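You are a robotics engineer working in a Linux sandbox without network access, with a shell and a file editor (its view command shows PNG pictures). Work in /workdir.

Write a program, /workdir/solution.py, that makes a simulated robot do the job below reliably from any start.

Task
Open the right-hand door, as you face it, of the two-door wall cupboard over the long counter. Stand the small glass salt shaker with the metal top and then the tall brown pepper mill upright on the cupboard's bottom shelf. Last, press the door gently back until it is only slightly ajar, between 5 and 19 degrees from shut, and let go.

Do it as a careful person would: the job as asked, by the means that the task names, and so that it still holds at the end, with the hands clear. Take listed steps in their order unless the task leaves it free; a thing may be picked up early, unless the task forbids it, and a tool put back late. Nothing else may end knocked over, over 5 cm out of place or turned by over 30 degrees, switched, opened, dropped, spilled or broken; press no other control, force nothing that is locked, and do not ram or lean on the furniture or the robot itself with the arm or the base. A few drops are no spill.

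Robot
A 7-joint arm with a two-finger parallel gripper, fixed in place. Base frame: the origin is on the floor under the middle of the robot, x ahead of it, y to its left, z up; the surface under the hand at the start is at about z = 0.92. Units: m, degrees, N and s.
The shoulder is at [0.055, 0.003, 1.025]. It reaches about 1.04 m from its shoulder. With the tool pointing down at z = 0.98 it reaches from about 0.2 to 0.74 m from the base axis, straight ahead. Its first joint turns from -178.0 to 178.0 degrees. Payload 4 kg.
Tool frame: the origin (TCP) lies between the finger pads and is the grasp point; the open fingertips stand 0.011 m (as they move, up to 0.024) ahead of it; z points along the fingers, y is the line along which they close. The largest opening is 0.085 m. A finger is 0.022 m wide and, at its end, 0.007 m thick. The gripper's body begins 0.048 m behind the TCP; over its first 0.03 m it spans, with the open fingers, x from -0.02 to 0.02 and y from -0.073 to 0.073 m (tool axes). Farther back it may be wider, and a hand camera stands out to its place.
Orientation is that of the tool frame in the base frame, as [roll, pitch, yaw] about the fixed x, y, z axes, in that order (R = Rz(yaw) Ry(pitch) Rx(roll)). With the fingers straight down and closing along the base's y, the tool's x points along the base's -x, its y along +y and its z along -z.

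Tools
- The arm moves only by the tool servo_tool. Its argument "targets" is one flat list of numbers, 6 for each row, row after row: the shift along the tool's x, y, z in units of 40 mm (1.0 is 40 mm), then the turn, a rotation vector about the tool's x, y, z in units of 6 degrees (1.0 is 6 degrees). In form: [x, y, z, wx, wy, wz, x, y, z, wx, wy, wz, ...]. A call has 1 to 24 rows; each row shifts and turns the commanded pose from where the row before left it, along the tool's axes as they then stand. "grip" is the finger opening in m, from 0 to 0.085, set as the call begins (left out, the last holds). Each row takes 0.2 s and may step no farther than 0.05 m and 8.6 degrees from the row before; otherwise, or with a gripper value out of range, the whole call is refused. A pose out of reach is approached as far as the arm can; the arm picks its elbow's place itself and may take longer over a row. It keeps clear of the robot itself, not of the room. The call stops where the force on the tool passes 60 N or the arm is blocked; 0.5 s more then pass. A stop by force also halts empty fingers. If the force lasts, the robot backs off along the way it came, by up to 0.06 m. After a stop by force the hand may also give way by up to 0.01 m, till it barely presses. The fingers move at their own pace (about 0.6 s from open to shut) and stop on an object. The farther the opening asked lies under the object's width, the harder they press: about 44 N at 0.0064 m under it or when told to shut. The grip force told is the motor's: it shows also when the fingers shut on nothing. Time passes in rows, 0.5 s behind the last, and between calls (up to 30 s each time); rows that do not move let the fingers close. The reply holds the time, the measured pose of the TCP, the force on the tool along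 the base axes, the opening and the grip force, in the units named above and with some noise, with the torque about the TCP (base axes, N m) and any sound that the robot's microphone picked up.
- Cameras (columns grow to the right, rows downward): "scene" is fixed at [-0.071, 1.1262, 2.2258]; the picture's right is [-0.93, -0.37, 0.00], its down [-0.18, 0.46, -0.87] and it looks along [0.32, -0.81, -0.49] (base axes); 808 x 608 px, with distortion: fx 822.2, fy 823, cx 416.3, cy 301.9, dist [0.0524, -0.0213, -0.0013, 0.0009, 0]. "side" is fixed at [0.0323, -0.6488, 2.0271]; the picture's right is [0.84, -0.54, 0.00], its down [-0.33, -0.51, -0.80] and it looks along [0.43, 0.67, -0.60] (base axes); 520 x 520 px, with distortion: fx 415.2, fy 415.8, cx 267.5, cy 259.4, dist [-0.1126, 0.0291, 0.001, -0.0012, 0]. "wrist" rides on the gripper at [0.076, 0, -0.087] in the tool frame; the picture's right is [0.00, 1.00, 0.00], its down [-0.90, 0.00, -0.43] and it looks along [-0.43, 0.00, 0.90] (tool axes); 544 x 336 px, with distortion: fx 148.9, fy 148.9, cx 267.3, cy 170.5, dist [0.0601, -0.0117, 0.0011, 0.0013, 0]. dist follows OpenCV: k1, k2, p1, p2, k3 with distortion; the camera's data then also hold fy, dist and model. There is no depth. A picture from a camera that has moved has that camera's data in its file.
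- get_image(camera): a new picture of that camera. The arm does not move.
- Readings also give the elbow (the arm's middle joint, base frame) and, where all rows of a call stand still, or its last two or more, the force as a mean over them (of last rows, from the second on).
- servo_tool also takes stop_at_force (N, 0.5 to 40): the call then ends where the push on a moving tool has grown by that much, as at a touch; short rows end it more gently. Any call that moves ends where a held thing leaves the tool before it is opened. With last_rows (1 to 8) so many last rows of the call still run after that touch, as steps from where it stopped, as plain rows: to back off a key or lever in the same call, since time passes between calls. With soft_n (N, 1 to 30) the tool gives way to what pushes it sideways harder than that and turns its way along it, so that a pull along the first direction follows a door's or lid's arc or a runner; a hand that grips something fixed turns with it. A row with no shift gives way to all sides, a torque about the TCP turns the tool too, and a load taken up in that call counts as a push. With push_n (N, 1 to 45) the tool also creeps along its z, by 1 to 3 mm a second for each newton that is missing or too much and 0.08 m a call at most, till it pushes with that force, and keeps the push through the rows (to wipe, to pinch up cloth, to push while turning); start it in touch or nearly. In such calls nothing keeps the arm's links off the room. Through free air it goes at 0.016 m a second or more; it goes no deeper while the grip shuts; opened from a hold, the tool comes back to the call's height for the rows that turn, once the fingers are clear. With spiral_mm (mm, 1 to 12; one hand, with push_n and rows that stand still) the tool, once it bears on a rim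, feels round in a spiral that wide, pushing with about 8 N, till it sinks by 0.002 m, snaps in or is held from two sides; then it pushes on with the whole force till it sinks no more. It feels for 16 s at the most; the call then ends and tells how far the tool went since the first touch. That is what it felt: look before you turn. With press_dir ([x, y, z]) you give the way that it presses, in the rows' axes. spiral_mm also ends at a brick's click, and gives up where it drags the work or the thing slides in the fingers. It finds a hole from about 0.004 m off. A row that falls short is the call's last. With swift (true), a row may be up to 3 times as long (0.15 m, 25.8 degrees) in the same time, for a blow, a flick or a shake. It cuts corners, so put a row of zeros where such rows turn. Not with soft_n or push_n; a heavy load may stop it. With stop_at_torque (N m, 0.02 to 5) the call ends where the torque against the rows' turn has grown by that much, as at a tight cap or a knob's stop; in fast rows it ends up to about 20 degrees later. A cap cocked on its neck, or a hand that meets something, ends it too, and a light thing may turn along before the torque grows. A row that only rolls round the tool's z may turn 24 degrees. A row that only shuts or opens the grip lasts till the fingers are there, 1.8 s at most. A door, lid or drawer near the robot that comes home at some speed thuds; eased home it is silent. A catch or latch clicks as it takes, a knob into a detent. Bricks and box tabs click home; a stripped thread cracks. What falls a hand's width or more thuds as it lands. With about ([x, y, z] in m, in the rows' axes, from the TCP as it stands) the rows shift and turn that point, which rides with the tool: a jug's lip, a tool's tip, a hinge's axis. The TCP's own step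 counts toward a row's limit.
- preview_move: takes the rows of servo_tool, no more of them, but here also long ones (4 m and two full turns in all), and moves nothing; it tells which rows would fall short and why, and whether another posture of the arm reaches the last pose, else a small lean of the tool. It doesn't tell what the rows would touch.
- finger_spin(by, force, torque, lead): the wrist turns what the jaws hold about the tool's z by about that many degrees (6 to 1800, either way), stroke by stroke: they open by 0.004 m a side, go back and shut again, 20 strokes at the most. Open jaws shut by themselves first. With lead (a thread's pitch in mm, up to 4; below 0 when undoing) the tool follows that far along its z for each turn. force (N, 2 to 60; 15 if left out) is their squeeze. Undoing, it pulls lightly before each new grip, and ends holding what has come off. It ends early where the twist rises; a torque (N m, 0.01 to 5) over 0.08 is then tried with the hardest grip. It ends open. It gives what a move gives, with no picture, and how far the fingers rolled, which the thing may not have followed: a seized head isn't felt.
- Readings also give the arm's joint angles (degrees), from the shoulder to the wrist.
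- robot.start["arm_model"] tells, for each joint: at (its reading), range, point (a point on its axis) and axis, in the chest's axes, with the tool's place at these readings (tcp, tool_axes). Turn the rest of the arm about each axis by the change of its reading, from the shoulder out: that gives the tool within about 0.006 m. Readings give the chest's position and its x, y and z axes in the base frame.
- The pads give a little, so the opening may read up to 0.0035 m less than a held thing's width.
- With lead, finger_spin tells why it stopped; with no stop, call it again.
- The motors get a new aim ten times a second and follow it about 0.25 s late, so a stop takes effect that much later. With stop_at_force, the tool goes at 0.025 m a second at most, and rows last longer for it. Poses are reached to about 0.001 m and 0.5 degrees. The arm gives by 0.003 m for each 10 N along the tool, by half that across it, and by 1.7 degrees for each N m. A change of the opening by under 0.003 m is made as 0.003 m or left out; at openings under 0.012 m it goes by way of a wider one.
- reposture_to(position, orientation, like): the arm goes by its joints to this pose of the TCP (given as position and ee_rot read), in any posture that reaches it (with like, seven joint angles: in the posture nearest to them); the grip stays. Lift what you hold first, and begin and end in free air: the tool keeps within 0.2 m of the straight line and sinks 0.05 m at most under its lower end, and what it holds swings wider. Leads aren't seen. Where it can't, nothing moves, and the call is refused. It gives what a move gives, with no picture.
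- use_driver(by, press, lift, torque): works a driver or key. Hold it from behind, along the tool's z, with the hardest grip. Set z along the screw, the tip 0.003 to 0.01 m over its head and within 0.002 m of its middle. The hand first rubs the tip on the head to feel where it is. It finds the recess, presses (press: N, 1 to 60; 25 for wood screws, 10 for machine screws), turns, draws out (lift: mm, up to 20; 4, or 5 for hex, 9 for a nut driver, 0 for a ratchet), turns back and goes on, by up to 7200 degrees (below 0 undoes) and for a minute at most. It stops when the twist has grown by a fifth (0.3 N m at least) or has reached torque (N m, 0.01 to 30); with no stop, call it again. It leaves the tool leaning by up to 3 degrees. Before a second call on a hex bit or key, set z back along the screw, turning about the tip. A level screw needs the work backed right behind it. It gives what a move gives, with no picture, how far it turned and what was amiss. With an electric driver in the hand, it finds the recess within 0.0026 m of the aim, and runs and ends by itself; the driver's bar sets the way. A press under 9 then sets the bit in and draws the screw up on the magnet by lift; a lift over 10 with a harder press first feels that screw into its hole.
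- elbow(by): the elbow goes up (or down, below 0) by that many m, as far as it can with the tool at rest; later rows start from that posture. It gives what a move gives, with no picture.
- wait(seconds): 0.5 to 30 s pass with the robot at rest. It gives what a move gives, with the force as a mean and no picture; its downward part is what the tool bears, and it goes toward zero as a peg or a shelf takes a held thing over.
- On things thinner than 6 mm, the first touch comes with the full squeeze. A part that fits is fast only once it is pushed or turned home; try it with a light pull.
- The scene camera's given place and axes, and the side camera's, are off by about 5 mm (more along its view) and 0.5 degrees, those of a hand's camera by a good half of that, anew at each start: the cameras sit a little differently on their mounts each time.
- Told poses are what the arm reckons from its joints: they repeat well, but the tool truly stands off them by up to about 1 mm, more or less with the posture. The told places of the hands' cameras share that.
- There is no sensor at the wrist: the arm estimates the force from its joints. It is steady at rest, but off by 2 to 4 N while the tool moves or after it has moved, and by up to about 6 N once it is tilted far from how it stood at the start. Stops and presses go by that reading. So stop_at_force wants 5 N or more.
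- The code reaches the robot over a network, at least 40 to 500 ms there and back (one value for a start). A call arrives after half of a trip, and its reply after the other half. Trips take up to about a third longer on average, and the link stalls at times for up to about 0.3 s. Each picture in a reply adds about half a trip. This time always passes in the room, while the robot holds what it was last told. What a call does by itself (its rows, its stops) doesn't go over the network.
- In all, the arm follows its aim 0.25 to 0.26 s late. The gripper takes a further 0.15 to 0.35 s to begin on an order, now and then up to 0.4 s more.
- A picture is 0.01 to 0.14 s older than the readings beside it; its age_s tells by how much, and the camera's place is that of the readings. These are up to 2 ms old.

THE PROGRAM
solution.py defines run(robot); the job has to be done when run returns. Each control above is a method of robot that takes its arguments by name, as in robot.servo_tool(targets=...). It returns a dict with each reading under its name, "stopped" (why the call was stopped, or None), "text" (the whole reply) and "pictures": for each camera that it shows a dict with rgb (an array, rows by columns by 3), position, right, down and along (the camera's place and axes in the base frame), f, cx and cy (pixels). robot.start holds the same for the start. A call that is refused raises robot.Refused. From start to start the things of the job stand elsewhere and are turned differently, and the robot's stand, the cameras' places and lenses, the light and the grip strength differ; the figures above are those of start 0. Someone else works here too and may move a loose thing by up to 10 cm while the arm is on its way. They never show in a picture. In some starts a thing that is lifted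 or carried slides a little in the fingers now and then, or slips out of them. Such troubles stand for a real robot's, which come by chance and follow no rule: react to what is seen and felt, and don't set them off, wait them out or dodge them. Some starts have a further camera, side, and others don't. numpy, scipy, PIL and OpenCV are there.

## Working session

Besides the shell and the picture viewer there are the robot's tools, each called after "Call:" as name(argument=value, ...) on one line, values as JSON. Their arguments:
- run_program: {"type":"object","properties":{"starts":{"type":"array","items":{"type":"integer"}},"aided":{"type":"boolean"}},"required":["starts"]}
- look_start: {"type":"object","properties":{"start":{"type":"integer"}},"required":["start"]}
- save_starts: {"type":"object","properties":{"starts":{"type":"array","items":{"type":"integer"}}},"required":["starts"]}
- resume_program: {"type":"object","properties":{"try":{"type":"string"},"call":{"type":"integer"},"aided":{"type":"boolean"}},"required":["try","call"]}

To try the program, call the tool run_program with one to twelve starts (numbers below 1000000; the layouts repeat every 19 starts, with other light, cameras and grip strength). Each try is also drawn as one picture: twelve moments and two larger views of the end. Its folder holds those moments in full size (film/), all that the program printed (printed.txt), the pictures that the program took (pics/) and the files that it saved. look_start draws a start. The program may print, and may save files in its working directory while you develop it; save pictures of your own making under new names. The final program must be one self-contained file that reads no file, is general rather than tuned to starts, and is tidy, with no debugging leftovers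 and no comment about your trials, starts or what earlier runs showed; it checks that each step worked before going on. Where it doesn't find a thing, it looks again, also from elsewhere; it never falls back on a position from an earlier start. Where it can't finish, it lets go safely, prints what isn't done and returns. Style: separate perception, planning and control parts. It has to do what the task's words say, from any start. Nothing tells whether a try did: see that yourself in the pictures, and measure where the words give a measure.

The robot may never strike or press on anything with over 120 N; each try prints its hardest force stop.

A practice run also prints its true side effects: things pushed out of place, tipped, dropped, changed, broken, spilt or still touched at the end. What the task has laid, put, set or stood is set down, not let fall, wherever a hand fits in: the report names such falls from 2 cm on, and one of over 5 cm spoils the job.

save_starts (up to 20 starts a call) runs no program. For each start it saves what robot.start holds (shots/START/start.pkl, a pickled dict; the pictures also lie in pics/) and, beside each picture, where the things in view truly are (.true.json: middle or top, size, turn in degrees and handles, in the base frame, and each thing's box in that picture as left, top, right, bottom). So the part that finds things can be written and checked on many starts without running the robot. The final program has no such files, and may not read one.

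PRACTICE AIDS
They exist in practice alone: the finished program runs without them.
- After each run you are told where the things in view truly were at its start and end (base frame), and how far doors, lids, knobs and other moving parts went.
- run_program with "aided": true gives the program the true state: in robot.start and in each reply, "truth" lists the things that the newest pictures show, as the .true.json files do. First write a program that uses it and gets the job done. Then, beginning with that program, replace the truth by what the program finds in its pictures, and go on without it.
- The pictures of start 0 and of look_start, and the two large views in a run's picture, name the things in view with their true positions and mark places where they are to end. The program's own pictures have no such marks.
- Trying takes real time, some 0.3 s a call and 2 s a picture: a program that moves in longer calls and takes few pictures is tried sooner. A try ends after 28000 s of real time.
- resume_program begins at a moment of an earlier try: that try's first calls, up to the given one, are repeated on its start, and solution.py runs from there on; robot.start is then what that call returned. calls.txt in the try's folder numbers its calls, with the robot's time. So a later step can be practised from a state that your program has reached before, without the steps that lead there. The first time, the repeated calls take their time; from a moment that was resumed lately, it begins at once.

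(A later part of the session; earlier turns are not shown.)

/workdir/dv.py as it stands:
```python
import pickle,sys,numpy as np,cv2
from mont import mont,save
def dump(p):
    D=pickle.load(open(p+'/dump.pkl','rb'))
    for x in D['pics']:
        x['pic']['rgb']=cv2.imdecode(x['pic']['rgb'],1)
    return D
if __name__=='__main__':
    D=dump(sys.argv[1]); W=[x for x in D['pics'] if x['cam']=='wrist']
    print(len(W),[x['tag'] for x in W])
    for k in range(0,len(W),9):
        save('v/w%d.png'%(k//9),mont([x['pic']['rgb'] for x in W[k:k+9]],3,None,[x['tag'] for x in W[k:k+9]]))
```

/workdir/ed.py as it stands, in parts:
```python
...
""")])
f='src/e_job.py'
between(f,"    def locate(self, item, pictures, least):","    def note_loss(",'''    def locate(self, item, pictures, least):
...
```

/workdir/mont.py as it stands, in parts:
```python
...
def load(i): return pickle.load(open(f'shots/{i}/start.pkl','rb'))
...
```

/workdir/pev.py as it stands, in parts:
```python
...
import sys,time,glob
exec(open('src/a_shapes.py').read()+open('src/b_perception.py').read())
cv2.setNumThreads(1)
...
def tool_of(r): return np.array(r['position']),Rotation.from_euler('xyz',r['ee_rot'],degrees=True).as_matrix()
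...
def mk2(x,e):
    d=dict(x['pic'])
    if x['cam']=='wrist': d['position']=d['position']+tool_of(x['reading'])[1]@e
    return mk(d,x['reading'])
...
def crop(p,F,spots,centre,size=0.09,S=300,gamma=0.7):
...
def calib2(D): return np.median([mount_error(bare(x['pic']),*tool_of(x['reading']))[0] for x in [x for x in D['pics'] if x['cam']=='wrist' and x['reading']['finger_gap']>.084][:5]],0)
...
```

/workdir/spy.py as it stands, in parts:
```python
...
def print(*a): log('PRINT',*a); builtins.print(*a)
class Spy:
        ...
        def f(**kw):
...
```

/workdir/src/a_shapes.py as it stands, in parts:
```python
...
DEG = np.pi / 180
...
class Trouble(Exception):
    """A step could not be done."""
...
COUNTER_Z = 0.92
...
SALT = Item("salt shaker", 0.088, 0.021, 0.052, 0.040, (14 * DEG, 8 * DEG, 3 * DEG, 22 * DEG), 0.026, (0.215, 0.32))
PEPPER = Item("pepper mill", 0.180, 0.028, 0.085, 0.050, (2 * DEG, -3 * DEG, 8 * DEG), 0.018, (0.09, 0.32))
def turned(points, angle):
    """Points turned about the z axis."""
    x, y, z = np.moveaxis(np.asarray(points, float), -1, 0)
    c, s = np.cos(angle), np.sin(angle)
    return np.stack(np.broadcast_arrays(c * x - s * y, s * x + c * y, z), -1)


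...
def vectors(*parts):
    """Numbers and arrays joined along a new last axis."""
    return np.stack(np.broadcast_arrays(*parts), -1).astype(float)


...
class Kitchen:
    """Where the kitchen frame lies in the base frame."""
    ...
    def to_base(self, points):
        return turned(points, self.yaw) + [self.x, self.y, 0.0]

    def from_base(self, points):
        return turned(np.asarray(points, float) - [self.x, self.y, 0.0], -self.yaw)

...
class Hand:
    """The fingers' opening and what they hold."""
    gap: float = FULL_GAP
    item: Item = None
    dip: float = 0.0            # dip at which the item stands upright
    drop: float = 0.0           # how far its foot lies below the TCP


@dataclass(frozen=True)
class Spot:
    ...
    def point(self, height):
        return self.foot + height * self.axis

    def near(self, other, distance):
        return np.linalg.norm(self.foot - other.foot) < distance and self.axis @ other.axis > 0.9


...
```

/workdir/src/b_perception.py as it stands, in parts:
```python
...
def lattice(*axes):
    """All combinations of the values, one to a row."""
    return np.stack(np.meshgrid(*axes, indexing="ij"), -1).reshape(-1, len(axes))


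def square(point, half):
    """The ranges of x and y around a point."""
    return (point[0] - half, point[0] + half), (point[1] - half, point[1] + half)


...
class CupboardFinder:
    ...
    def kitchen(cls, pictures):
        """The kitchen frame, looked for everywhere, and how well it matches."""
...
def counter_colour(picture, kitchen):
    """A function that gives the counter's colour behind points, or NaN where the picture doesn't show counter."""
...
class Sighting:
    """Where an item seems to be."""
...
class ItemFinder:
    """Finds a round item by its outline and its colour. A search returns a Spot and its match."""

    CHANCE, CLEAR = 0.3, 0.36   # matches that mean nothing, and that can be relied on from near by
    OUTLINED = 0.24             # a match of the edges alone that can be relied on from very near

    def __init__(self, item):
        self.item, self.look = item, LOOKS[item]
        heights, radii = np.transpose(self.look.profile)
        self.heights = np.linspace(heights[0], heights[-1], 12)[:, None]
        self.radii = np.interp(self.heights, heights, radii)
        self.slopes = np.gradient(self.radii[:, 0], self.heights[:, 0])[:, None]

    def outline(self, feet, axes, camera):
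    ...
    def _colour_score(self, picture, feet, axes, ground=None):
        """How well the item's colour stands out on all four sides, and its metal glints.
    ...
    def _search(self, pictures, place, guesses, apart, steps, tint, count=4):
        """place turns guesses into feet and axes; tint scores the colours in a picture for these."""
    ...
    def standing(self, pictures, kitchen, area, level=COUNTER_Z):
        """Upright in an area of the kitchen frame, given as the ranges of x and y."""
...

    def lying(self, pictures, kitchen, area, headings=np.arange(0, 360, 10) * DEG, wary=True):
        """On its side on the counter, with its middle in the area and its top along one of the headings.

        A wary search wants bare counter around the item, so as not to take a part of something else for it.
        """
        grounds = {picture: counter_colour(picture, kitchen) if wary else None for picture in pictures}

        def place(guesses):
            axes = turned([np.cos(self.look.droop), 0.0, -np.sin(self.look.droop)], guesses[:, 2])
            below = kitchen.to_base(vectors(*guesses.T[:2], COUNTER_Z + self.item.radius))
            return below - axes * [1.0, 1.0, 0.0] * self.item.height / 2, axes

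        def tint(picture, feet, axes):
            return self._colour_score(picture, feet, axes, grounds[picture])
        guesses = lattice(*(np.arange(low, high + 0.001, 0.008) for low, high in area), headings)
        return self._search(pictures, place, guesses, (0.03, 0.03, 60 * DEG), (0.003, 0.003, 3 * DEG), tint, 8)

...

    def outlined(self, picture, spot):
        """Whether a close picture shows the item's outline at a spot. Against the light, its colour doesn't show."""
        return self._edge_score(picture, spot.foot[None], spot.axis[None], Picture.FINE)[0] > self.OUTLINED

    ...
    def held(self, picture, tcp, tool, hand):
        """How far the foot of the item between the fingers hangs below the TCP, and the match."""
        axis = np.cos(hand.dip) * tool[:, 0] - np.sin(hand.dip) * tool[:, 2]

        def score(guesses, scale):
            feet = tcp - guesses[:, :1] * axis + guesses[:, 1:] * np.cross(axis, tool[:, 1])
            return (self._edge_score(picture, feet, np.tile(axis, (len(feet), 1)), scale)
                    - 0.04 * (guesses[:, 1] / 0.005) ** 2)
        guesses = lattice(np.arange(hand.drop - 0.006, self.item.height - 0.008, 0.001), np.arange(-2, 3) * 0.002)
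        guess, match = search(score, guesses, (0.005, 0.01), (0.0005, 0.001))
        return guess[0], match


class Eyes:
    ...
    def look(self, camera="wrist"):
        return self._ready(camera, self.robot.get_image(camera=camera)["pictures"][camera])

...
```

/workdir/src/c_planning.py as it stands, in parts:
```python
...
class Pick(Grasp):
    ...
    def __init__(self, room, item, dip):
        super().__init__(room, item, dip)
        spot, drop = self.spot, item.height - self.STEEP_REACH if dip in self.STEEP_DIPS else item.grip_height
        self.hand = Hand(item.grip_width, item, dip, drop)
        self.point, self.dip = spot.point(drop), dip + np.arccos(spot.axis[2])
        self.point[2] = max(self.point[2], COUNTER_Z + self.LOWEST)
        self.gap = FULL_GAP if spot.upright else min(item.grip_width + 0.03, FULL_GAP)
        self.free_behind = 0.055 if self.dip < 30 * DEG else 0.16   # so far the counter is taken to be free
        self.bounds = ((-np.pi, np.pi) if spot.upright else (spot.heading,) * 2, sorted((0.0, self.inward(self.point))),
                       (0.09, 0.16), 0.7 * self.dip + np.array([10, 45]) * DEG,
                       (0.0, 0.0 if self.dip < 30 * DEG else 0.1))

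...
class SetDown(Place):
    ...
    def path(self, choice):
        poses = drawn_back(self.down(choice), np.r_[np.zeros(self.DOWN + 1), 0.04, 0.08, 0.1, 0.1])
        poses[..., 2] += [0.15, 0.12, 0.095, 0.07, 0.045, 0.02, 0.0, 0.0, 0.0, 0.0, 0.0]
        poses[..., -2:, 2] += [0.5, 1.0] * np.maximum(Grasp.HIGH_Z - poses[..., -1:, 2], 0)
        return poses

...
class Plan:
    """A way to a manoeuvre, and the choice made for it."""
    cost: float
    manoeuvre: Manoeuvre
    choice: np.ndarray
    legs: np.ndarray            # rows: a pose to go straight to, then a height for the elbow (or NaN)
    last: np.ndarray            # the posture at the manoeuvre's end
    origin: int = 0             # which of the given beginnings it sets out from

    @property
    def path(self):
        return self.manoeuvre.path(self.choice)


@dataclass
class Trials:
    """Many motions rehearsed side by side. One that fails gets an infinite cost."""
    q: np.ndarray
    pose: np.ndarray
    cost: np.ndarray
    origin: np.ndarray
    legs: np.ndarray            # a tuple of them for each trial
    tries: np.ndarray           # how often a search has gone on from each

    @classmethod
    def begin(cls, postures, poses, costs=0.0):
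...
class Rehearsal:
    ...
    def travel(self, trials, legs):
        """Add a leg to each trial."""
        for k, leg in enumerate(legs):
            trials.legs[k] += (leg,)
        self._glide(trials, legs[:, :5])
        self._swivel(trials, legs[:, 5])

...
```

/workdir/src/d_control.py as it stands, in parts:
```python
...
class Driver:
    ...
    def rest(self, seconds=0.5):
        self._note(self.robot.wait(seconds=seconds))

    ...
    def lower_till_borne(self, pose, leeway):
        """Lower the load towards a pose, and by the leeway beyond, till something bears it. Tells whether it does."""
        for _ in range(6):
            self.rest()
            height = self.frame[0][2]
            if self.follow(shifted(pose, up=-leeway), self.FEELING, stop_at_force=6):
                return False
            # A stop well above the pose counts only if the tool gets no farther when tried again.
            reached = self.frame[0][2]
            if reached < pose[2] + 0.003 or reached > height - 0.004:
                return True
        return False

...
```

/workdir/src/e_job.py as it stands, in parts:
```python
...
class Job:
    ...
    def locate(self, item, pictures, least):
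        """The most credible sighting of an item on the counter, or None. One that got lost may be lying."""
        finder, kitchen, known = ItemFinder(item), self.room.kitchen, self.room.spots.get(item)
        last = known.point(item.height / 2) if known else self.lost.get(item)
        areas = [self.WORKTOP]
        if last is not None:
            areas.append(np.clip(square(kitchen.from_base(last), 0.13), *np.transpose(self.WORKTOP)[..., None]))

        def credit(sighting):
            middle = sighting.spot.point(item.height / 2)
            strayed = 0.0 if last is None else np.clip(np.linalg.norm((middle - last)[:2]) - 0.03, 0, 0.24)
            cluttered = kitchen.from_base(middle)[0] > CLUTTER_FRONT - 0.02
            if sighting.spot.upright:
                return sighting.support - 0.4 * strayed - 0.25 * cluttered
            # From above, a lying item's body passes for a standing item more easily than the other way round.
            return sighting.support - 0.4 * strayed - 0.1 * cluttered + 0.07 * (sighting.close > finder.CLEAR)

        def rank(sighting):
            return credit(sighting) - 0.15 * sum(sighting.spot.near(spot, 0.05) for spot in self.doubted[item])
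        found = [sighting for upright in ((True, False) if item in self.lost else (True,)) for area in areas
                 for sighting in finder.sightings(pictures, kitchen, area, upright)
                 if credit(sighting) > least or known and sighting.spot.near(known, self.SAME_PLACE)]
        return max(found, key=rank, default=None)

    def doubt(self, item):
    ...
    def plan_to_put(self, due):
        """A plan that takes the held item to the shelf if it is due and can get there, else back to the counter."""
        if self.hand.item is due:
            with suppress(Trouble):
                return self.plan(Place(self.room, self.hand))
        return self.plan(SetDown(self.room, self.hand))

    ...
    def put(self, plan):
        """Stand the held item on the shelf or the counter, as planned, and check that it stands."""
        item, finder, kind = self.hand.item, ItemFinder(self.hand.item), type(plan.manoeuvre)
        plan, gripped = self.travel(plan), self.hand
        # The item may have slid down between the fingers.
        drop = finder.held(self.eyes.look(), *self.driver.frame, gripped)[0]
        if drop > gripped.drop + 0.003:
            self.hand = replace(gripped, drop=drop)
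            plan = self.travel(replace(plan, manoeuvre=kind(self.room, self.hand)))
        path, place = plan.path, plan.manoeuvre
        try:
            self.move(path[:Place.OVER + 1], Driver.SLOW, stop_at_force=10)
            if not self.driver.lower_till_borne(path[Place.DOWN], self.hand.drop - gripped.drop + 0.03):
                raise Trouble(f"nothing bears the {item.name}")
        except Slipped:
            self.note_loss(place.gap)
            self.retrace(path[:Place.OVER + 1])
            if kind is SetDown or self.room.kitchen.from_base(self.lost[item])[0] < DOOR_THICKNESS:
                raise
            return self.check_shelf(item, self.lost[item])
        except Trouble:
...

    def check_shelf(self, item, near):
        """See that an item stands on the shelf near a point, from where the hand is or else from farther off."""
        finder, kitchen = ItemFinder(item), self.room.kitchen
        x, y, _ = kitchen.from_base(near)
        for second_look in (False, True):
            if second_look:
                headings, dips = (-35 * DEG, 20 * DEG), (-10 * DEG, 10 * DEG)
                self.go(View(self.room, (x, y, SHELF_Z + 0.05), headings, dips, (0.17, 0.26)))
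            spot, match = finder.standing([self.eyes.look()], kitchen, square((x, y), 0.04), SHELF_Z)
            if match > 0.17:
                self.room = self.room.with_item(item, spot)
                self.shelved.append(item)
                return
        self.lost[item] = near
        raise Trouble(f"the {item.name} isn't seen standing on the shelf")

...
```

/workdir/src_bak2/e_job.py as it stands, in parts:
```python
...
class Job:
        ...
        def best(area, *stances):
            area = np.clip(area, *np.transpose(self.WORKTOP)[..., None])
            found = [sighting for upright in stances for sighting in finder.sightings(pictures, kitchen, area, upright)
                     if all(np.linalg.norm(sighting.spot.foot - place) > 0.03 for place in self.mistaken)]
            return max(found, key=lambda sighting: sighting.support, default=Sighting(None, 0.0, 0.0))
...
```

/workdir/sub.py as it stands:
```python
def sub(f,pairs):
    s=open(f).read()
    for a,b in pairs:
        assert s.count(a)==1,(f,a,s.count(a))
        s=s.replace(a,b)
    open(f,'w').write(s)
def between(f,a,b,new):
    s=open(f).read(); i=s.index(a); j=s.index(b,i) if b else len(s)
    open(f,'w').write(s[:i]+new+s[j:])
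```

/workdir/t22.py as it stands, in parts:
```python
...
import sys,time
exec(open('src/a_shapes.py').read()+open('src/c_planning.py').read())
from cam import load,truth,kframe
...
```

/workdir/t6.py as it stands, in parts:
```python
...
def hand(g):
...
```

```bash
cd /workdir && cp -r src src_bak6 && cat > e1.py <<'E'
from sub import *
sub('src/a_shapes.py',[("""    drop: float = 0.0           # how far its foot lies below the TCP
""","""    drop: float = 0.0           # how far its foot lies below the TCP
    firm: bool = True           # whether it is held well enough to be taken into the cupboard
""")])
sub('src/b_perception.py',[("np.arange(hand.drop - 0.006, self.item.height - 0.008, 0.001)","np.arange(hand.drop - 0.006, self.item.height, 0.001)"),
("""    OUTLINED = 0.24             # a match of the edges alone that can be relied on from very near
""","""    OUTLINED, HELD = 0.24, 0.1  # matches of the edges alone that can be relied on: from very near, and in the fingers
""")])
sub('src/c_planning.py',[("""        poses[..., 2] += [0.15, 0.12, 0.095, 0.07, 0.045, 0.02, 0.0, 0.0, 0.0, 0.0, 0.0]
""","""        # Over its place the item is still clear of the counter, however far it has slid in the fingers.
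        poses[..., :self.DOWN, 2] += np.linspace(0.15, self.hand.item.height - self.hand.drop + 0.01, self.DOWN)
""")])
sub('src/e_job.py',[("""        if self.hand.item is due:
""","""        if self.hand.item is due and self.hand.firm:
"""),
("""        item, finder, kind = self.hand.item, ItemFinder(self.hand.item), type(plan.manoeuvre)
        plan, gripped = self.travel(plan), self.hand
        # The item may have slid down between the fingers.
        drop = finder.held(self.eyes.look(), *self.driver.frame, gripped)[0]
        if drop > gripped.drop + 0.003:
            self.hand = replace(gripped, drop=drop)
""","""        item, finder, kind = self.hand.item, ItemFinder(self.hand.item), type(plan.manoeuvre)
        self.check_hold(kind)
        plan = self.travel(plan)
        # The item may have slid down between the fingers.
        drop, match = finder.held(self.eyes.look(), *self.driver.frame, self.hand)
        self.check_hold(kind, seen=match > finder.HELD)
        if drop > self.hand.drop + 0.003:
            self.hand = replace(self.hand, drop=drop)
"""),
("self.hand.drop - gripped.drop + 0.03","self.hand.drop - item.grip_height + 0.03"),
("""    def check_shelf(self""","""    def check_hold(self, kind, seen=True):
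        \"\"\"An item that hangs by its tip, or isn't seen to hang straight, is gripped anew before it goes in.\"\"\"
        if kind is Place and not (seen and self.driver.gap > self.hand.item.grip_width - 0.006):
            self.hand = replace(self.hand, firm=False)
            raise Trouble(f"the {self.hand.item.name} has slid too far in the fingers")

    def check_shelf(self""")])
sub('src/d_control.py',[("        for _ in range(6):\n            self.rest()","        for _ in range(10):\n            self.rest()")])
E
python e1.py && cat > h4.py <<'E'
from pev import *
import pickle
O=pickle.load(open('held.pkl','rb'))
for o in O:
    if o['d'].startswith('023'): continue
    it=SALT if o['name']==SALT.name else PEPPER; F=ItemFinder(it); p=mk2(o['x'],o['e']); tcp,tool=tool_of(o['x']['reading'])
    d,m=F.held(p,tcp,tool,Hand(0,it,o['dip'],o['drop'])); t=o['true']
    if m<.135 or d-o['drop']>.012 or t is not None and abs(t[0]-d)>.007: print(o['d'],o['call'],it.name[:4],'dip%.0f'%(o['dip']/DEG),t,'%.3f %.2f'%(d,m),o['x']['reading']['finger_gap'])
E
python h4.py; sed -n '/^  5[0-9] /,$p' runs/022_start131/log.txt | grep -vE 'travel r|review' | cut -c1-170 | head -50
```

```text
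011_start54 43 salt dip35 [0.052 0.006 0.611] 0.044 0.18 0.0381
011_start59 37 salt dip8 [0.052 0.009 0.14 ] 0.048 0.13 0.0377
011_start59 62 pepp dip-3 [ 0.148 -0.021 -0.052] 0.155 0.07 0.0491
012_start81 39 salt dip55 [ 0.052 -0.002  0.96 ] 0.083 0.24 0.0384
014_start71 100 salt dip14 [0.054 0.008 0.244] 0.046 0.14 0.0375
014_start74 144 pepp dip-3 [ 0.123 -0.002 -0.052] 0.123 0.19 0.0448
014_start75 59 salt dip3 [0.047 0.009 0.052] 0.044 0.10 0.0384
015_start78 54 salt dip3 [0.05  0.008 0.052] 0.048 0.13 0.0381
015_start80 69 salt dip8 [0.049 0.009 0.14 ] 0.047 0.13 0.0376
015_start80 139 pepp dip-3 [ 0.098  0.006 -0.052] 0.098 0.19 0.0469
015_start82 103 pepp dip-22 [ 0.084  0.001 -0.384] 0.083 0.12 0.0483
016_start71 67 salt dip14 [0.052 0.009 0.244] 0.045 0.12 0.0375
016_start77 101 salt dip3 [0.051 0.009 0.052] 0.051 0.13 0.0376
016_start83 53 salt dip14 [0.053 0.008 0.244] 0.045 0.16 0.0378
016_start84 107 salt dip14 [0.054 0.01  0.244] 0.049 0.13 0.0377
017_start89 63 pepp dip-3 None 0.098 0.23 0.0467
017_start90 69 pepp dip-3 None 0.109 0.14 0.0461
017_start92 152 pepp dip2 None 0.101 0.11 0.0468
019_start100 73 salt dip8 [0.035 0.009 0.14 ] 0.064 0.10 0.0391
019_start95 55 salt dip3 [0.05  0.009 0.052] 0.052 0.09 0.0372
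019_start97 51 salt dip3 [0.051 0.008 0.052] 0.048 0.13 0.038
021_start116 35 salt dip8 None 0.084 0.15 0.0328
022_start124 61 pepp dip2 None 0.140 0.18 0.0467
022_start126 41 salt dip3 None 0.058 0.09 0.0324
  50 pic wrist stow/take
  51 pic scene stow/take
  52 pic side stow/take
* locate sup1.32 close0.75 pepp [ 0.295 -0.488  1.01 ] up true None 4.7s
  53 servo t146 grip_item r13  [0.2392, -0.4637, 1.0067] F [1.8, 1.3, 1.3] g 0.0853 0.1 [ 24 -94  96 126 147  -7 -50]  
  54 pic wrist stow/take/grip_item
* again m0.83 pepp [ 0.3  -0.49  1.01] up true None 0.1s
* again m0.79 pepp [ 0.301 -0.49   1.01 ] up true None 0.1s
  55 servo t150 grip_item r9 {'stop_at_force': 10} [0.3008, -0.4889, 1.0051] F [2.1, 1.2, 3.0] g 0.0853 0.0 [  35 -100   91  124  146    4  -47]  
  56 servo t153 grip_item r4 {'grip': 0.0} [0.3007, -0.4887, 1.005] F [1.9, 0.9, 2.9] g 0.048 22.6 [  35 -100   91  124  146    4  -47]  
  57 servo t156 lift r14  [0.3157, -0.4894, 1.2154] F [2.8, -0.8, -0.1] g 0.048 22.5 [ 35 -69  76 117 123  -1 -58]  
PRINT Trouble: the item slipped out of the fingers.
  59 servo t162 set_gap r4 {'grip': 0.085} [0.3498, -0.2865, 1.3306] F [2.7, -0.8, 3.7] g 0.0848 0.0 [ 26 -54  64 120 119 -27 -74]  
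  60 wait t165 note_loss r0 {'seconds': 2.0} [0.3498, -0.2865, 1.3306] F [2.6, -0.8, 3.7] g 0.0848 0.1 [ 26 -54  64 120 119 -27 -74]  
  61 pic wrist stow/take/find
  62 pic scene stow/take/find
  63 pic side stow/take/find
* locate sup0.28 close0.00 pepp [ 0.403 -0.29   1.01 ] up true None 14.9s
* handling style -0.052 Pick c0.8 L1 E0 [ 0.223 -0.086  0.144  0.334  0.   ] | Place c4.9 L1 E0 [0.1   0.211 0.041 0.   ] 15.2s
  65 pic wrist stow/take
  66 pic scene stow/take
  67 pic side stow/take
* locate sup0.46 close0.54 pepp [ 0.417 -0.28   1.01 ] up true None 12.8s
  69 servo t199 grip_item r13  [0.3577, -0.2935, 1.0062] F [1.0, -1.6, 2.7] g 0.0848 0.0 [ 42 -84 105 124 152 -32 -54]  
  70 pic wrist stow/take/grip_item
* again m0.32 pepp [ 0.421 -0.276  1.01 ] up true None 0.1s
  71 servo t205 retrace r24  [0.2756, -0.3112, 1.1599] F [0.8, -0.3, 2.7] g 0.0848 0.1 [ 25 -44  91 108 151 -63 -84]  
PRINT Trouble: the pepper mill is no longer in front of the hand.
  72 pic wrist stow/take/find
  73 pic scene stow/take/find
  74 pic side stow/take/find
* locate sup0.48 close0.54 pepp [ 0.418 -0.279  1.01 ] up true None 11.6s
* handling style -0.052 Pick c0.6 L1 E0 [ 0.27  -0.101  0.132  0.434  0.   ] | Place c4.6 L1 E0 [0.101 0.214 0.062 0.   ] 9.0s
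  76 pic wrist stow/take
  77 pic scene stow/take
  78 pic side stow/take
* locate sup0.46 close0.49 pepp [ 0.418 -0.274  1.01 ] up true None 13.2s
  79 servo t236 grip_item r13  [0.3585, -0.2906, 1.0059] F [2.1, -2.1, 4.1] g 0.0848 0.0 [ 44 -83 106 122 153 -35 -56]  
  80 pic wrist stow/take/grip_item
* again m0.33 pepp [ 0.42  -0.276  1.01 ] up true None 0.0s
  81 servo t242 retrace r24  [0.2905, -0.3096, 1.159] F [2.1, 0.3, 3.2] g 0.0848 0.1 [ 29 -39  93 104 152 -67 -86]  
PRINT Trouble: the pepper mill is no longer in front of the hand.
  82 pic wrist stow/take/find
  83 pic scene stow/take/find
  84 pic side stow/take/find
* locate sup0.42 close0.40 pepp [ 0.445 -0.261  1.01 ] up true None 14.0s
* handling style 0.035 Pick c3.0 L1 E0 [ 0.355 -0.128  0.133  0.478  0.   ] | Place c7.3 L1 E0 [0.1   0.22  0.081 0.   ] 7.1s
  86 pic wrist stow/take
  87 pic scene stow/take
  88 pic side stow/take
```

```bash
cd /workdir && cat > e2.py <<'E'
from sub import *
sub('src/b_perception.py',[("""                    - 0.04 * (guesses[:, 1] / 0.005) ** 2)
        guesses = lattice(np.arange(hand.drop - 0.006, self.item.height, 0.001), np.arange(-2, 3) * 0.002)
""","""                    - 0.04 * np.minimum((guesses[:, 1] / 0.007) ** 2, 1))
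        guesses = lattice(np.arange(hand.drop - 0.006, self.item.height, 0.001), np.arange(-5, 7) * 0.002)
"""),
("    OUTLINED, HELD = 0.24, 0.1  # matches of the edges alone that can be relied on: from very near, and in the fingers\n",
 "    OUTLINED, HELD = 0.24, 0.09     # matches of the edges alone that will do: from very near, and in the fingers\n"),
("    CHANCE, CLEAR = 0.3, 0.36   # matches","    CHANCE, CLEAR = 0.3, 0.36       # matches")])
between('src/b_perception.py',"    def lying(self","    def outlined(",'''    def tilted(self, pictures, kitchen, area, headings, tilts, wary=False):
        """Tipped towards one of the headings by one of the tilts, its foot on the counter and its middle in the area.

        A wary search wants bare counter around the item, so as not to take a part of something else for it.
        """
        grounds = {picture: counter_colour(picture, kitchen) if wary else None for picture in pictures}

        def place(guesses):
            x, y, heading, tilt = guesses.T
            axes = turned(vectors(np.sin(tilt), 0.0, np.cos(tilt)), heading)
            below = kitchen.to_base(vectors(x, y, COUNTER_Z + self.item.radius * np.abs(np.sin(tilt))))
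            return below - axes * [1.0, 1.0, 0.0] * self.item.height / 2, axes

        def tint(picture, feet, axes):
            return self._colour_score(picture, feet, axes, grounds[picture])
        guesses = lattice(*(np.arange(low, high + 0.001, 0.008) for low, high in area), headings, tilts)
        steps = (0.003, 0.003, 3 * DEG, 2 * DEG if len(tilts) > 1 else 0.0)
        return self._search(pictures, place, guesses, (0.03, 0.03, 60 * DEG, 20 * DEG), steps, tint, 8)

    def lying(self, pictures, kitchen, area, headings=np.arange(0, 360, 10) * DEG, wary=True):
        """On its side on the counter."""
        return self.tilted(pictures, kitchen, area, headings, [90 * DEG + self.look.droop], wary)

    def again(self, pictures, kitchen, spot, leeway, wary=False):
        """Much as it is at a spot on the counter, within a leeway."""
        area, spread = square(kitchen.from_base(spot.point(self.item.height / 2)), leeway), np.array([-8, 0, 8]) * DEG
        if spot.upright:
            return self.standing(pictures, kitchen, area)
        if spot.leaning:
            return self.tilted(pictures, kitchen, area, spot.heading + spread, spot.tilt + spread / 2)
        return self.lying(pictures, kitchen, area, spot.heading + spread, wary)

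    def reconsidered(self, picture, kitchen, sighting):
        """The sighting, or one of the item leaning against something there if a close picture fits that far better."""
        area = square(kitchen.from_base(sighting.spot.point(self.item.height / 2)), 0.04)
        spot, match = self.tilted([picture], kitchen, area, np.arange(0, 360, 15) * DEG, np.arange(12, 80, 8) * DEG)
        if spot.leaning and match > max(sighting.close, 0.4) + 0.1:
            return Sighting(spot, sighting.support + match - max(sighting.close, self.CHANCE), match)
        return sighting

''')
sub('src/a_shapes.py',[('''    @property
    def upright(self):
        return self.axis[2] > 0.9

    @property
    def heading(self):
        """Where its top points when it lies."""
''','''    @property
    def tilt(self):
        return np.arccos(self.axis[2])

    @property
    def upright(self):
        return self.tilt < 7 * DEG

    @property
    def leaning(self):
        return not self.upright and self.tilt < 82 * DEG

    @property
    def heading(self):
        """Where its top points when it lies or leans."""
'''),("self.axis @ other.axis > 0.9","self.axis @ other.axis > np.cos(15 * DEG)")])
sub('src/c_planning.py',[("dip + np.arccos(spot.axis[2])","dip + spot.tilt")])
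E
python e2.py && python h4.py | wc -l && python h4.py | awk '$(NF-1)<0.125' && cat > l1.py <<'E'
from pev import *
D=dump('runs/022_start131'); e=calib2(D); F=ItemFinder(PEPPER); ims=[]
prev=None
for b in D['pics']:
    if b['cam']=='wrist' and 60<=b['call']<=110:
        p=mk2(b,e); K=Kitchen(*b['kitchen']); c=np.array([0.442,-0.264,1.009])
        ar=square(K.from_base(c),.06); s1,m1=F.standing([p],K,ar); s2,m2=F.lying([p],K,ar)
        s,m=(s1,m1) if m1>m2 else (s2,m2); t=time.time()
        r=F.reconsidered(p,K,Sighting(s,0,m))
        print(b['call'],b['tag'],'st%.2f ly%.2f'%(m1,m2),'->%.2f'%r.close,r.spot.point(.09),'tilt%.1f hd%.0f'%(r.spot.tilt/DEG,r.spot.heading/DEG),'%.1fs'%(time.time()-t))
        ims.append(crop(p,F,[r.spot],c,.13,260))
cv2.imwrite('v/x.png',np.vstack([np.hstack(ims[:5]),np.hstack(ims[5:10])])[...,::-1])
E
python l1.py
```

```text
16
011_start59 62 pepp dip-3 [ 0.148 -0.021 -0.052] 0.154 0.07 0.0491
019_start100 73 salt dip8 [0.035 0.009 0.14 ] 0.064 0.10 0.0391
019_start95 55 salt dip3 [0.05  0.009 0.052] 0.049 0.09 0.0372
022_start126 41 salt dip3 None 0.059 0.11 0.0324
61 stow/take/find st0.02 ly0.00 ->0.02 [ 0.486 -0.214  1.01 ] tilt0.0 hd0 0.5s
65 stow/take st0.54 ly0.14 ->0.87 [ 0.437 -0.264  1.013] tilt26.8 hd32 0.6s
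70 stow/take/grip_item st0.32 ly0.11 ->0.69 [ 0.45  -0.26   1.011] tilt31.2 hd31 0.5s
72 stow/take/find st0.54 ly0.13 ->0.87 [ 0.44  -0.263  1.011] tilt32.2 hd30 0.5s
76 stow/take st0.49 ly0.20 ->0.86 [ 0.438 -0.264  1.012] tilt28.5 hd31 0.5s
80 stow/take/grip_item st0.33 ly0.10 ->0.70 [ 0.443 -0.263  1.011] tilt32.2 hd30 0.6s
82 stow/take/find st0.49 ly0.22 ->0.87 [ 0.438 -0.264  1.012] tilt29.0 hd32 0.6s
86 stow/take st0.47 ly0.28 ->0.87 [ 0.439 -0.264  1.012] tilt28.5 hd31 0.5s
91 stow/take/grip_item st0.34 ly0.11 ->0.68 [ 0.441 -0.264  1.011] tilt33.5 hd30 0.5s
93 stow/take/find st0.49 ly0.20 ->0.87 [ 0.437 -0.264  1.013] tilt27.0 hd31 0.6s
97 stow/take st0.46 ly0.21 ->0.87 [ 0.437 -0.264  1.013] tilt27.5 hd31 0.5s
101 stow/take/grip_item st0.26 ly0.14 ->0.67 [ 0.442 -0.263  1.011] tilt32.7 hd30 0.5s
103 stow/take/find st0.46 ly0.21 ->0.87 [ 0.438 -0.264  1.012] tilt28.5 hd31 0.6s
106 stow/take st0.45 ly0.21 ->0.87 [ 0.437 -0.264  1.013] tilt27.5 hd31 0.6s
110 stow/take/grip_item st0.30 ly0.11 ->0.67 [ 0.44  -0.264  1.011] tilt32.5 hd30 0.6s
```

View /workdir/v/x.png

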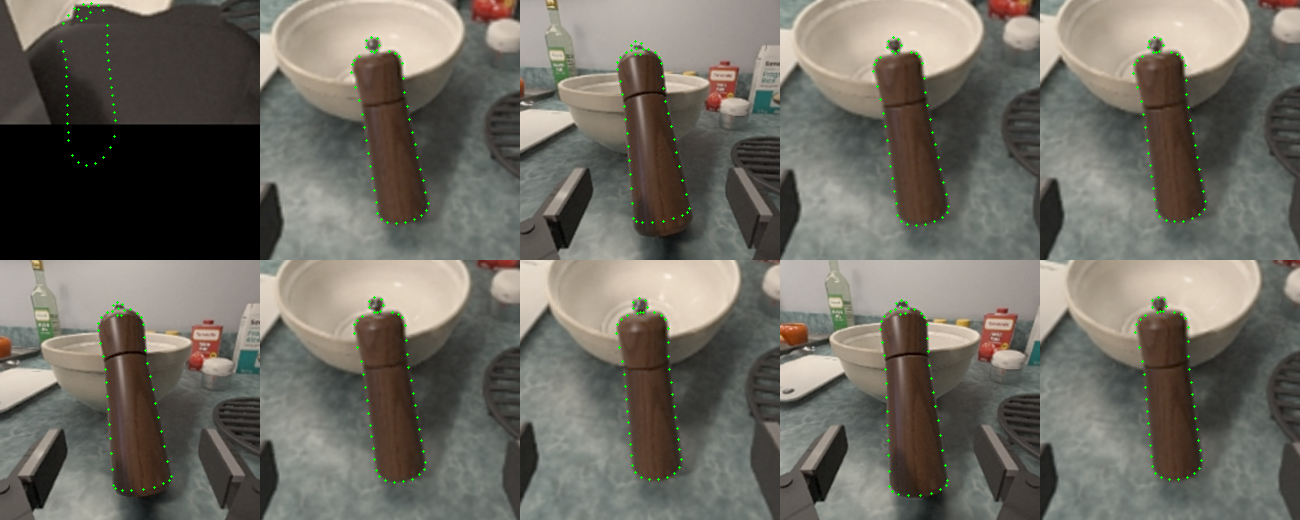

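```bash
cd /workdir && cat > l2.py <<'E'
from pev import *
n=0; G=[]
for d in sorted(glob.glob(sys.argv[1])):
    try: D=dump(d); e=calib2(D)
    except Exception: continue
    W=[x for x in D['pics'] if x['cam']=='wrist']
    for a,b in zip(W,W[1:]):
        if not b['tag'].endswith('grip_item') or 'start131' in d: continue
        K=Kitchen(*b['kitchen']); tcp,tool=tool_of(b['reading']); c=tcp+.06*tool[:,2]; p=mk2(a,e); ar=square(K.from_base(c),.07); best=None
        for it in (SALT,PEPPER):
            F=ItemFinder(it)
            for s,m in (F.standing([p],K,ar),F.lying([p],K,ar)):
                if not best or m>best[0]: best=m,s,F
        m,s,F=best
        area = square(K.from_base(s.point(F.item.height / 2)), 0.04)
        spot, match = F.tilted([p], K, area, np.arange(0, 360, 15) * DEG, np.arange(12, 80, 8) * DEG)
        G.append(match-m)
        if match-m>0.04: print(d[5:],a['call'],F.item.name[:4],'up' if s.upright else 'lie','%.2f -> %.2f tilt %.0f'%(m,match,spot.tilt/DEG),'ACCEPT' if spot.leaning and match>max(m,.4)+.1 else '',flush=True)
print(len(G),np.percentile(G,[50,90,100]))
E
(python l2.py 'runs/01[3-6]*' > l2a.txt &  python l2.py 'runs/0[12][7-912]_*' > l2b.txt; wait); cat l2a.txt l2b.txt
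```

```text
013_start66 25 salt up 0.58 -> 0.66 tilt 22 
013_start68 26 salt up 0.52 -> 0.77 tilt 18 ACCEPT
013_start68 43 salt up 0.45 -> 0.63 tilt 18 ACCEPT
013_start68 90 pepp lie 0.70 -> 0.76 tilt 68 
013_start69 29 salt up 0.61 -> 0.70 tilt 28 
013_start70 27 salt up 0.47 -> 0.52 tilt 16 
013_start70 43 salt up 0.43 -> 0.56 tilt 24 ACCEPT
013_start70 147 salt up 0.35 -> 0.48 tilt 43 
013_start71 26 salt up 0.52 -> 0.61 tilt 31 
013_start72 28 salt up 0.49 -> 0.66 tilt 29 ACCEPT
013_start72 46 salt lie 0.65 -> 0.72 tilt 68 
014_start66 25 salt up 0.59 -> 0.66 tilt 23 
014_start69 26 salt up 0.51 -> 0.65 tilt 24 ACCEPT
014_start69 45 salt up 0.54 -> 0.61 tilt 6 
014_start69 58 salt lie 0.51 -> 0.59 tilt 47 
014_start69 67 salt lie 0.47 -> 0.61 tilt 50 ACCEPT
014_start69 76 salt lie 0.50 -> 0.59 tilt 48 
014_start69 85 salt lie 0.51 -> 0.61 tilt 50 
014_start69 94 salt lie 0.53 -> 0.61 tilt 45 
014_start69 103 salt lie 0.53 -> 0.58 tilt 49 
014_start70 27 salt up 0.48 -> 0.54 tilt 30 
014_start70 43 salt lie 0.61 -> 0.68 tilt 71 
014_start71 32 salt up 0.59 -> 0.67 tilt 26 
014_start71 90 salt lie 0.70 -> 0.74 tilt 53 
014_start74 50 salt lie 0.52 -> 0.69 tilt 81 ACCEPT
014_start75 48 salt lie 0.58 -> 0.69 tilt 74 ACCEPT
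015_start66 24 salt up 0.58 -> 0.65 tilt 22 
015_start66 41 salt lie 0.60 -> 0.74 tilt 26 ACCEPT
015_start69 28 salt up 0.58 -> 0.63 tilt 11 
015_start69 48 salt lie 0.59 -> 0.68 tilt 50 
015_start76 25 salt up 0.47 -> 0.57 tilt 22 
015_start77 23 salt up 0.56 -> 0.71 tilt 28 ACCEPT
015_start78 27 salt up 0.48 -> 0.55 tilt 13 
015_start78 118 pepp up 0.56 -> 0.75 tilt 68 ACCEPT
015_start80 30 salt up 0.61 -> 0.68 tilt 25 
015_start80 43 salt up 0.58 -> 0.62 tilt 37 
015_start82 26 salt up 0.59 -> 0.68 tilt 26 
016_start77 24 salt up 0.47 -> 0.59 tilt 27 ACCEPT
016_start77 33 salt up 0.45 -> 0.59 tilt 28 ACCEPT
016_start77 43 salt up 0.46 -> 0.67 tilt 22 ACCEPT
016_start77 71 salt up 0.61 -> 0.77 tilt 12 ACCEPT
016_start77 89 salt lie 0.66 -> 0.71 tilt 49 
016_start83 28 salt up 0.53 -> 0.63 tilt 32 ACCEPT
016_start83 42 salt lie 0.65 -> 0.72 tilt 72 
016_start84 29 salt up 0.61 -> 0.72 tilt 27 ACCEPT
016_start84 63 salt lie 0.67 -> 0.73 tilt 54 
016_start84 79 salt lie 0.69 -> 0.74 tilt 63 
016_start84 96 salt lie 0.66 -> 0.72 tilt 64 
016_start85 28 salt up 0.49 -> 0.59 tilt 22 ACCEPT
016_start85 62 salt lie 0.63 -> 0.70 tilt 71 
100 [0.04  0.137 0.25 ]
011_start54 57 salt up 0.51 -> 0.76 tilt 26 ACCEPT
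011_start56 27 pepp up 0.53 -> 0.77 tilt 5 
011_start58 28 salt up 0.51 -> 0.60 tilt 24 
012_start63 28 salt up 0.54 -> 0.65 tilt 35 ACCEPT
012_start64 37 pepp up 0.35 -> 0.59 tilt 25 ACCEPT
012_start64 48 salt up 0.34 -> 0.47 tilt 40 
012_start64 59 salt lie 0.34 -> 0.52 tilt 13 ACCEPT
012_start64 80 salt up 0.51 -> 0.64 tilt 16 ACCEPT
012_start67 28 salt up 0.57 -> 0.68 tilt 30 ACCEPT
017_start86 27 salt up 0.59 -> 0.69 tilt 30 ACCEPT
017_start87 31 salt up 0.53 -> 0.68 tilt 16 ACCEPT
017_start87 49 salt up 0.50 -> 0.62 tilt 16 ACCEPT
017_start89 27 salt up 0.42 -> 0.50 tilt 28 
017_start90 33 salt up 0.54 -> 0.63 tilt 27 
017_start91 28 salt up 0.47 -> 0.61 tilt 25 ACCEPT
017_start92 97 pepp lie 0.37 -> 0.71 tilt 69 ACCEPT
017_start92 122 pepp up 0.43 -> 0.67 tilt 83 
017_start92 139 pepp up 0.41 -> 0.75 tilt 84 
017_start93 26 salt up 0.48 -> 0.52 tilt 44 
018_start92 4 pepp up 0.51 -> 0.58 tilt 80 
018_start92 21 pepp lie 0.68 -> 0.73 tilt 64 
018_start92 51 pepp lie 0.73 -> 0.77 tilt 84 
019_start100 30 salt up 0.50 -> 0.70 tilt 13 ACCEPT
019_start100 46 salt lie 0.67 -> 0.71 tilt 72 
019_start100 62 salt up 0.40 -> 0.60 tilt 45 ACCEPT
019_start100 91 salt up 0.53 -> 0.63 tilt 47 ACCEPT
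019_start100 124 salt lie 0.68 -> 0.73 tilt 47 
019_start94 30 salt up 0.75 -> 0.81 tilt 34 
019_start96 45 salt lie 0.62 -> 0.71 tilt 53 
019_start96 85 pepp lie 0.73 -> 0.78 tilt 84 
019_start97 80 pepp lie 0.48 -> 0.71 tilt 84 
019_start99 26 salt up 0.56 -> 0.66 tilt 19 ACCEPT
019_start99 44 salt lie 0.68 -> 0.73 tilt 63 
019_start99 88 pepp up 0.48 -> 0.69 tilt 84 
021_start113 28 salt up 0.66 -> 0.73 tilt 29 
021_start116 25 salt up 0.56 -> 0.62 tilt 30 
021_start118 26 salt up 0.64 -> 0.73 tilt 33 
021_start119 28 salt up 0.60 -> 0.65 tilt 8 
022_start121 28 salt up 0.49 -> 0.56 tilt 36 
022_start122 29 salt up 0.56 -> 0.64 tilt 28 
022_start123 24 salt up 0.67 -> 0.81 tilt 33 ACCEPT
022_start124 26 salt up 0.59 -> 0.68 tilt 28 
022_start125 29 salt up 0.49 -> 0.67 tilt 21 ACCEPT
022_start127 27 salt up 0.58 -> 0.74 tilt 29 ACCEPT
022_start129 28 salt up 0.49 -> 0.75 tilt 28 ACCEPT
125 [0.018 0.168 0.341]
```

```bash
cd /workdir && cat > l3.py <<'E'
from pev import *
ims=[]; F=ItemFinder(PEPPER)
for d,c in (('015_start78',118),('012_start64',37),('017_start92',97),('017_start92',122),('018_start92',4)):
    D=dump('runs/'+d); e=calib2(D); W=[x for x in D['pics'] if x['cam']=='wrist']
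    a,b=[(a,b) for a,b in zip(W,W[1:]) if a['call']==c][0]
    K=Kitchen(*b['kitchen']); tcp,tool=tool_of(b['reading']); c=tcp+.06*tool[:,2]; p=mk2(a,e); ar=square(K.from_base(c),.16)
    s,m=max((F.standing([p],K,ar),F.lying([p],K,ar)),key=lambda f:f[1]); r=F.reconsidered(p,K,Sighting(s,0,m))
    print(d,'%.2f tilt%.0f -> %.2f tilt %.0f'%(m,s.tilt/DEG,r.close,r.spot.tilt/DEG),a['truth'].get(PEPPER.name,{}).get('tilt'))
    ims.append(crop(p,F,[s,r.spot],s.point(.09),.13,260))
cv2.imwrite('v/x.png',np.hstack(ims)[...,::-1])
E
python l3.py
```

```text
015_start78 0.56 tilt0 -> 0.75 tilt 68 71
012_start64 0.35 tilt0 -> 0.59 tilt 25 0
017_start92 0.37 tilt0 -> 0.71 tilt 68 None
017_start92 0.43 tilt0 -> 0.43 tilt 0 None
018_start92 0.51 tilt0 -> 0.51 tilt 0 91
```

View /workdir/v/x.png

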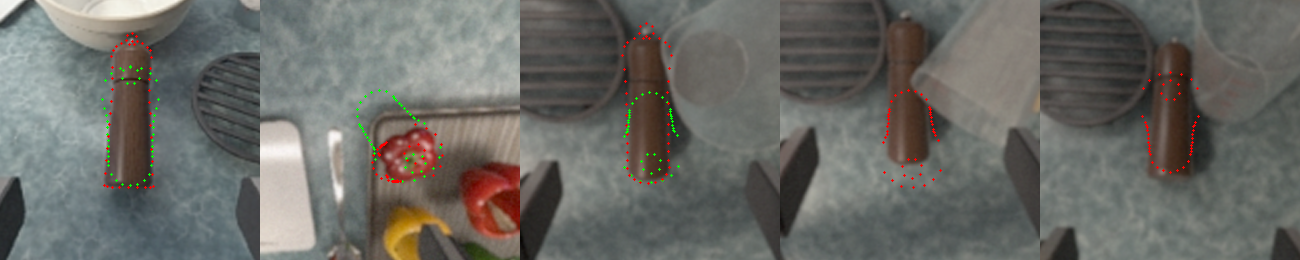

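```bash
cd /workdir && cat > e3.py <<'E'
from sub import *
between('src/b_perception.py',"    def reconsidered(self","    def outlined(",'''    def reconsidered(self, picture, kitchen, sighting):
        """The sighting, unless a close picture plainly shows the item there lying or leaning against something."""
        area = square(kitchen.from_base(sighting.spot.point(self.item.height / 2)), 0.056)
        spot, match = self.lying([picture], kitchen, area, wary=False)
        propped = self.tilted([picture], kitchen, area, np.arange(0, 360, 15) * DEG, np.arange(12, 80, 8) * DEG)
        if propped[0].leaning and propped[1] > match + 0.1:
            spot, match = propped
        if match > max(sighting.close + 0.1, self.PLAIN):
            return Sighting(spot, sighting.support + match - max(sighting.close, self.CHANCE), match)
        return sighting

''')
sub('src/b_perception.py',[("    CHANCE, CLEAR = 0.3, 0.36       # matches that mean nothing, and that can be relied on from near by\n    OUTLINED, HELD = 0.24, 0.09     # matches of the edges alone that will do: from very near, and in the fingers\n",
"    CHANCE, CLEAR, PLAIN = 0.3, 0.36, 0.62  # matches that mean nothing, that will do from near by, that leave no doubt\n    OUTLINED, HELD = 0.24, 0.09             # matches of the edges alone that will do: very near, and in the fingers\n")])
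sub('src/e_job.py',[("        return max(found, key=rank, default=None)\n","""        best = max(found, key=rank, default=None)
        if best and item is PEPPER and item in self.lost:       # it is tall enough to topple against other things
            return finder.reconsidered(pictures[0], kitchen, best)
        return best
""")])
E
python e3.py; python l3.py; python l1.py | head -4; cat t22.py
```

```text
015_start78 0.56 tilt0 -> 0.66 tilt 92 71
012_start64 0.35 tilt0 -> 0.35 tilt 0 0
017_start92 0.37 tilt0 -> 0.76 tilt 92 None
017_start92 0.43 tilt0 -> 0.70 tilt 92 None
018_start92 0.51 tilt0 -> 0.63 tilt 92 91
61 stow/take/find st0.02 ly0.00 ->0.02 [ 0.486 -0.214  1.01 ] tilt0.0 hd0 0.9s
65 stow/take st0.54 ly0.14 ->0.87 [ 0.437 -0.264  1.013] tilt26.8 hd32 0.9s
70 stow/take/grip_item st0.32 ly0.11 ->0.69 [ 0.45  -0.26   1.011] tilt31.2 hd31 0.9s
72 stow/take/find st0.54 ly0.13 ->0.87 [ 0.44  -0.263  1.011] tilt32.2 hd30 0.9s
import os; os.environ['OMP_NUM_THREADS']='1'
import sys,time
exec(open('src/a_shapes.py').read()+open('src/c_planning.py').read())
from cam import load,truth,kframe
np.set_printoptions(precision=2,suppress=True,linewidth=220)
IDS=[0,1,2]+list(range(4,19))
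def wedge(seed):
    g=np.random.default_rng(seed); i=int(g.choice(IDS)); st=load(i); T=truth(i); K=Kitchen(*kframe(T['right pantry cupboard door']))
    it=(SALT,PEPPER)[seed%2]
    while 1:
        c=np.array([-.3,K.from_base(T[it.name]['centre'])[1]+g.normal(0,.08),.92+it.radius]); a=g.uniform(-70,70)*DEG; d=np.array([np.cos(a),np.sin(a),0]); ax=turned(d,g.choice([-1,1])*np.pi/2)
        for _ in range(130):
            P=c+np.linspace(-1,1,9)[:,None]*ax*(it.height/2-.008)
            G=[cone_distance(P,*x).min() for x in Clearance.ROUND_WARE]+[box_distance(P,*b).min() for b in Clearance.FLAT_WARE]
            if min(G)<it.radius*.92: break
            c=c+.002*d
        else: continue
        break
    return i,st,K,it,Spot(K.to_base(c-ax*it.height/2),turned(ax,K.yaw)),['bowl','jug','trivet','scale','handle'][int(np.argmin(G))],c,ax
if __name__=='__main__':
  for seed in map(int,sys.argv[1:]):
    i,st,K,it,sp,what,c,ax=wedge(seed); arm=Arm(st); pl=Planner(arm); T=truth(i)
    room=Room(K,95*DEG,{SALT:Spot(K.to_base([.08,.3,SHELF_Z])),PEPPER:Spot(np.array(T['pepper mill']['centre'][:2]+[.92]))}).with_item(it,sp)
    S=Trials.begin(np.radians(st['joint angles']),np.r_[st['position'],np.pi,np.pi/2]); t=time.time()
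    v=View(room,(-.3,c[1],.92),(-60*DEG,60*DEG),(35*DEG,75*DEG),(.29,.38)); o=pl.options(room,v)
    if o: S=Trials.begin(o[0].first,v.path(o[0].choice)[0])
    try:
        p,q=pl.handling(room,it,S); r='%s %.3f c%.1f %s %s'%(type(p.manoeuvre).__name__,p.manoeuvre.style,p.cost,p.choice,q and type(q.manoeuvre).__name__)
    except Trouble: r='FAIL'
    print(seed,i,it.name[:4],what,c[:2],'h%.0f'%np.degrees(np.arctan2(ax[1],ax[0])),'r%.2f'%np.linalg.norm(K.to_base(c)[:2]),r,'%.0fs'%(time.time()-t),flush=True)
```

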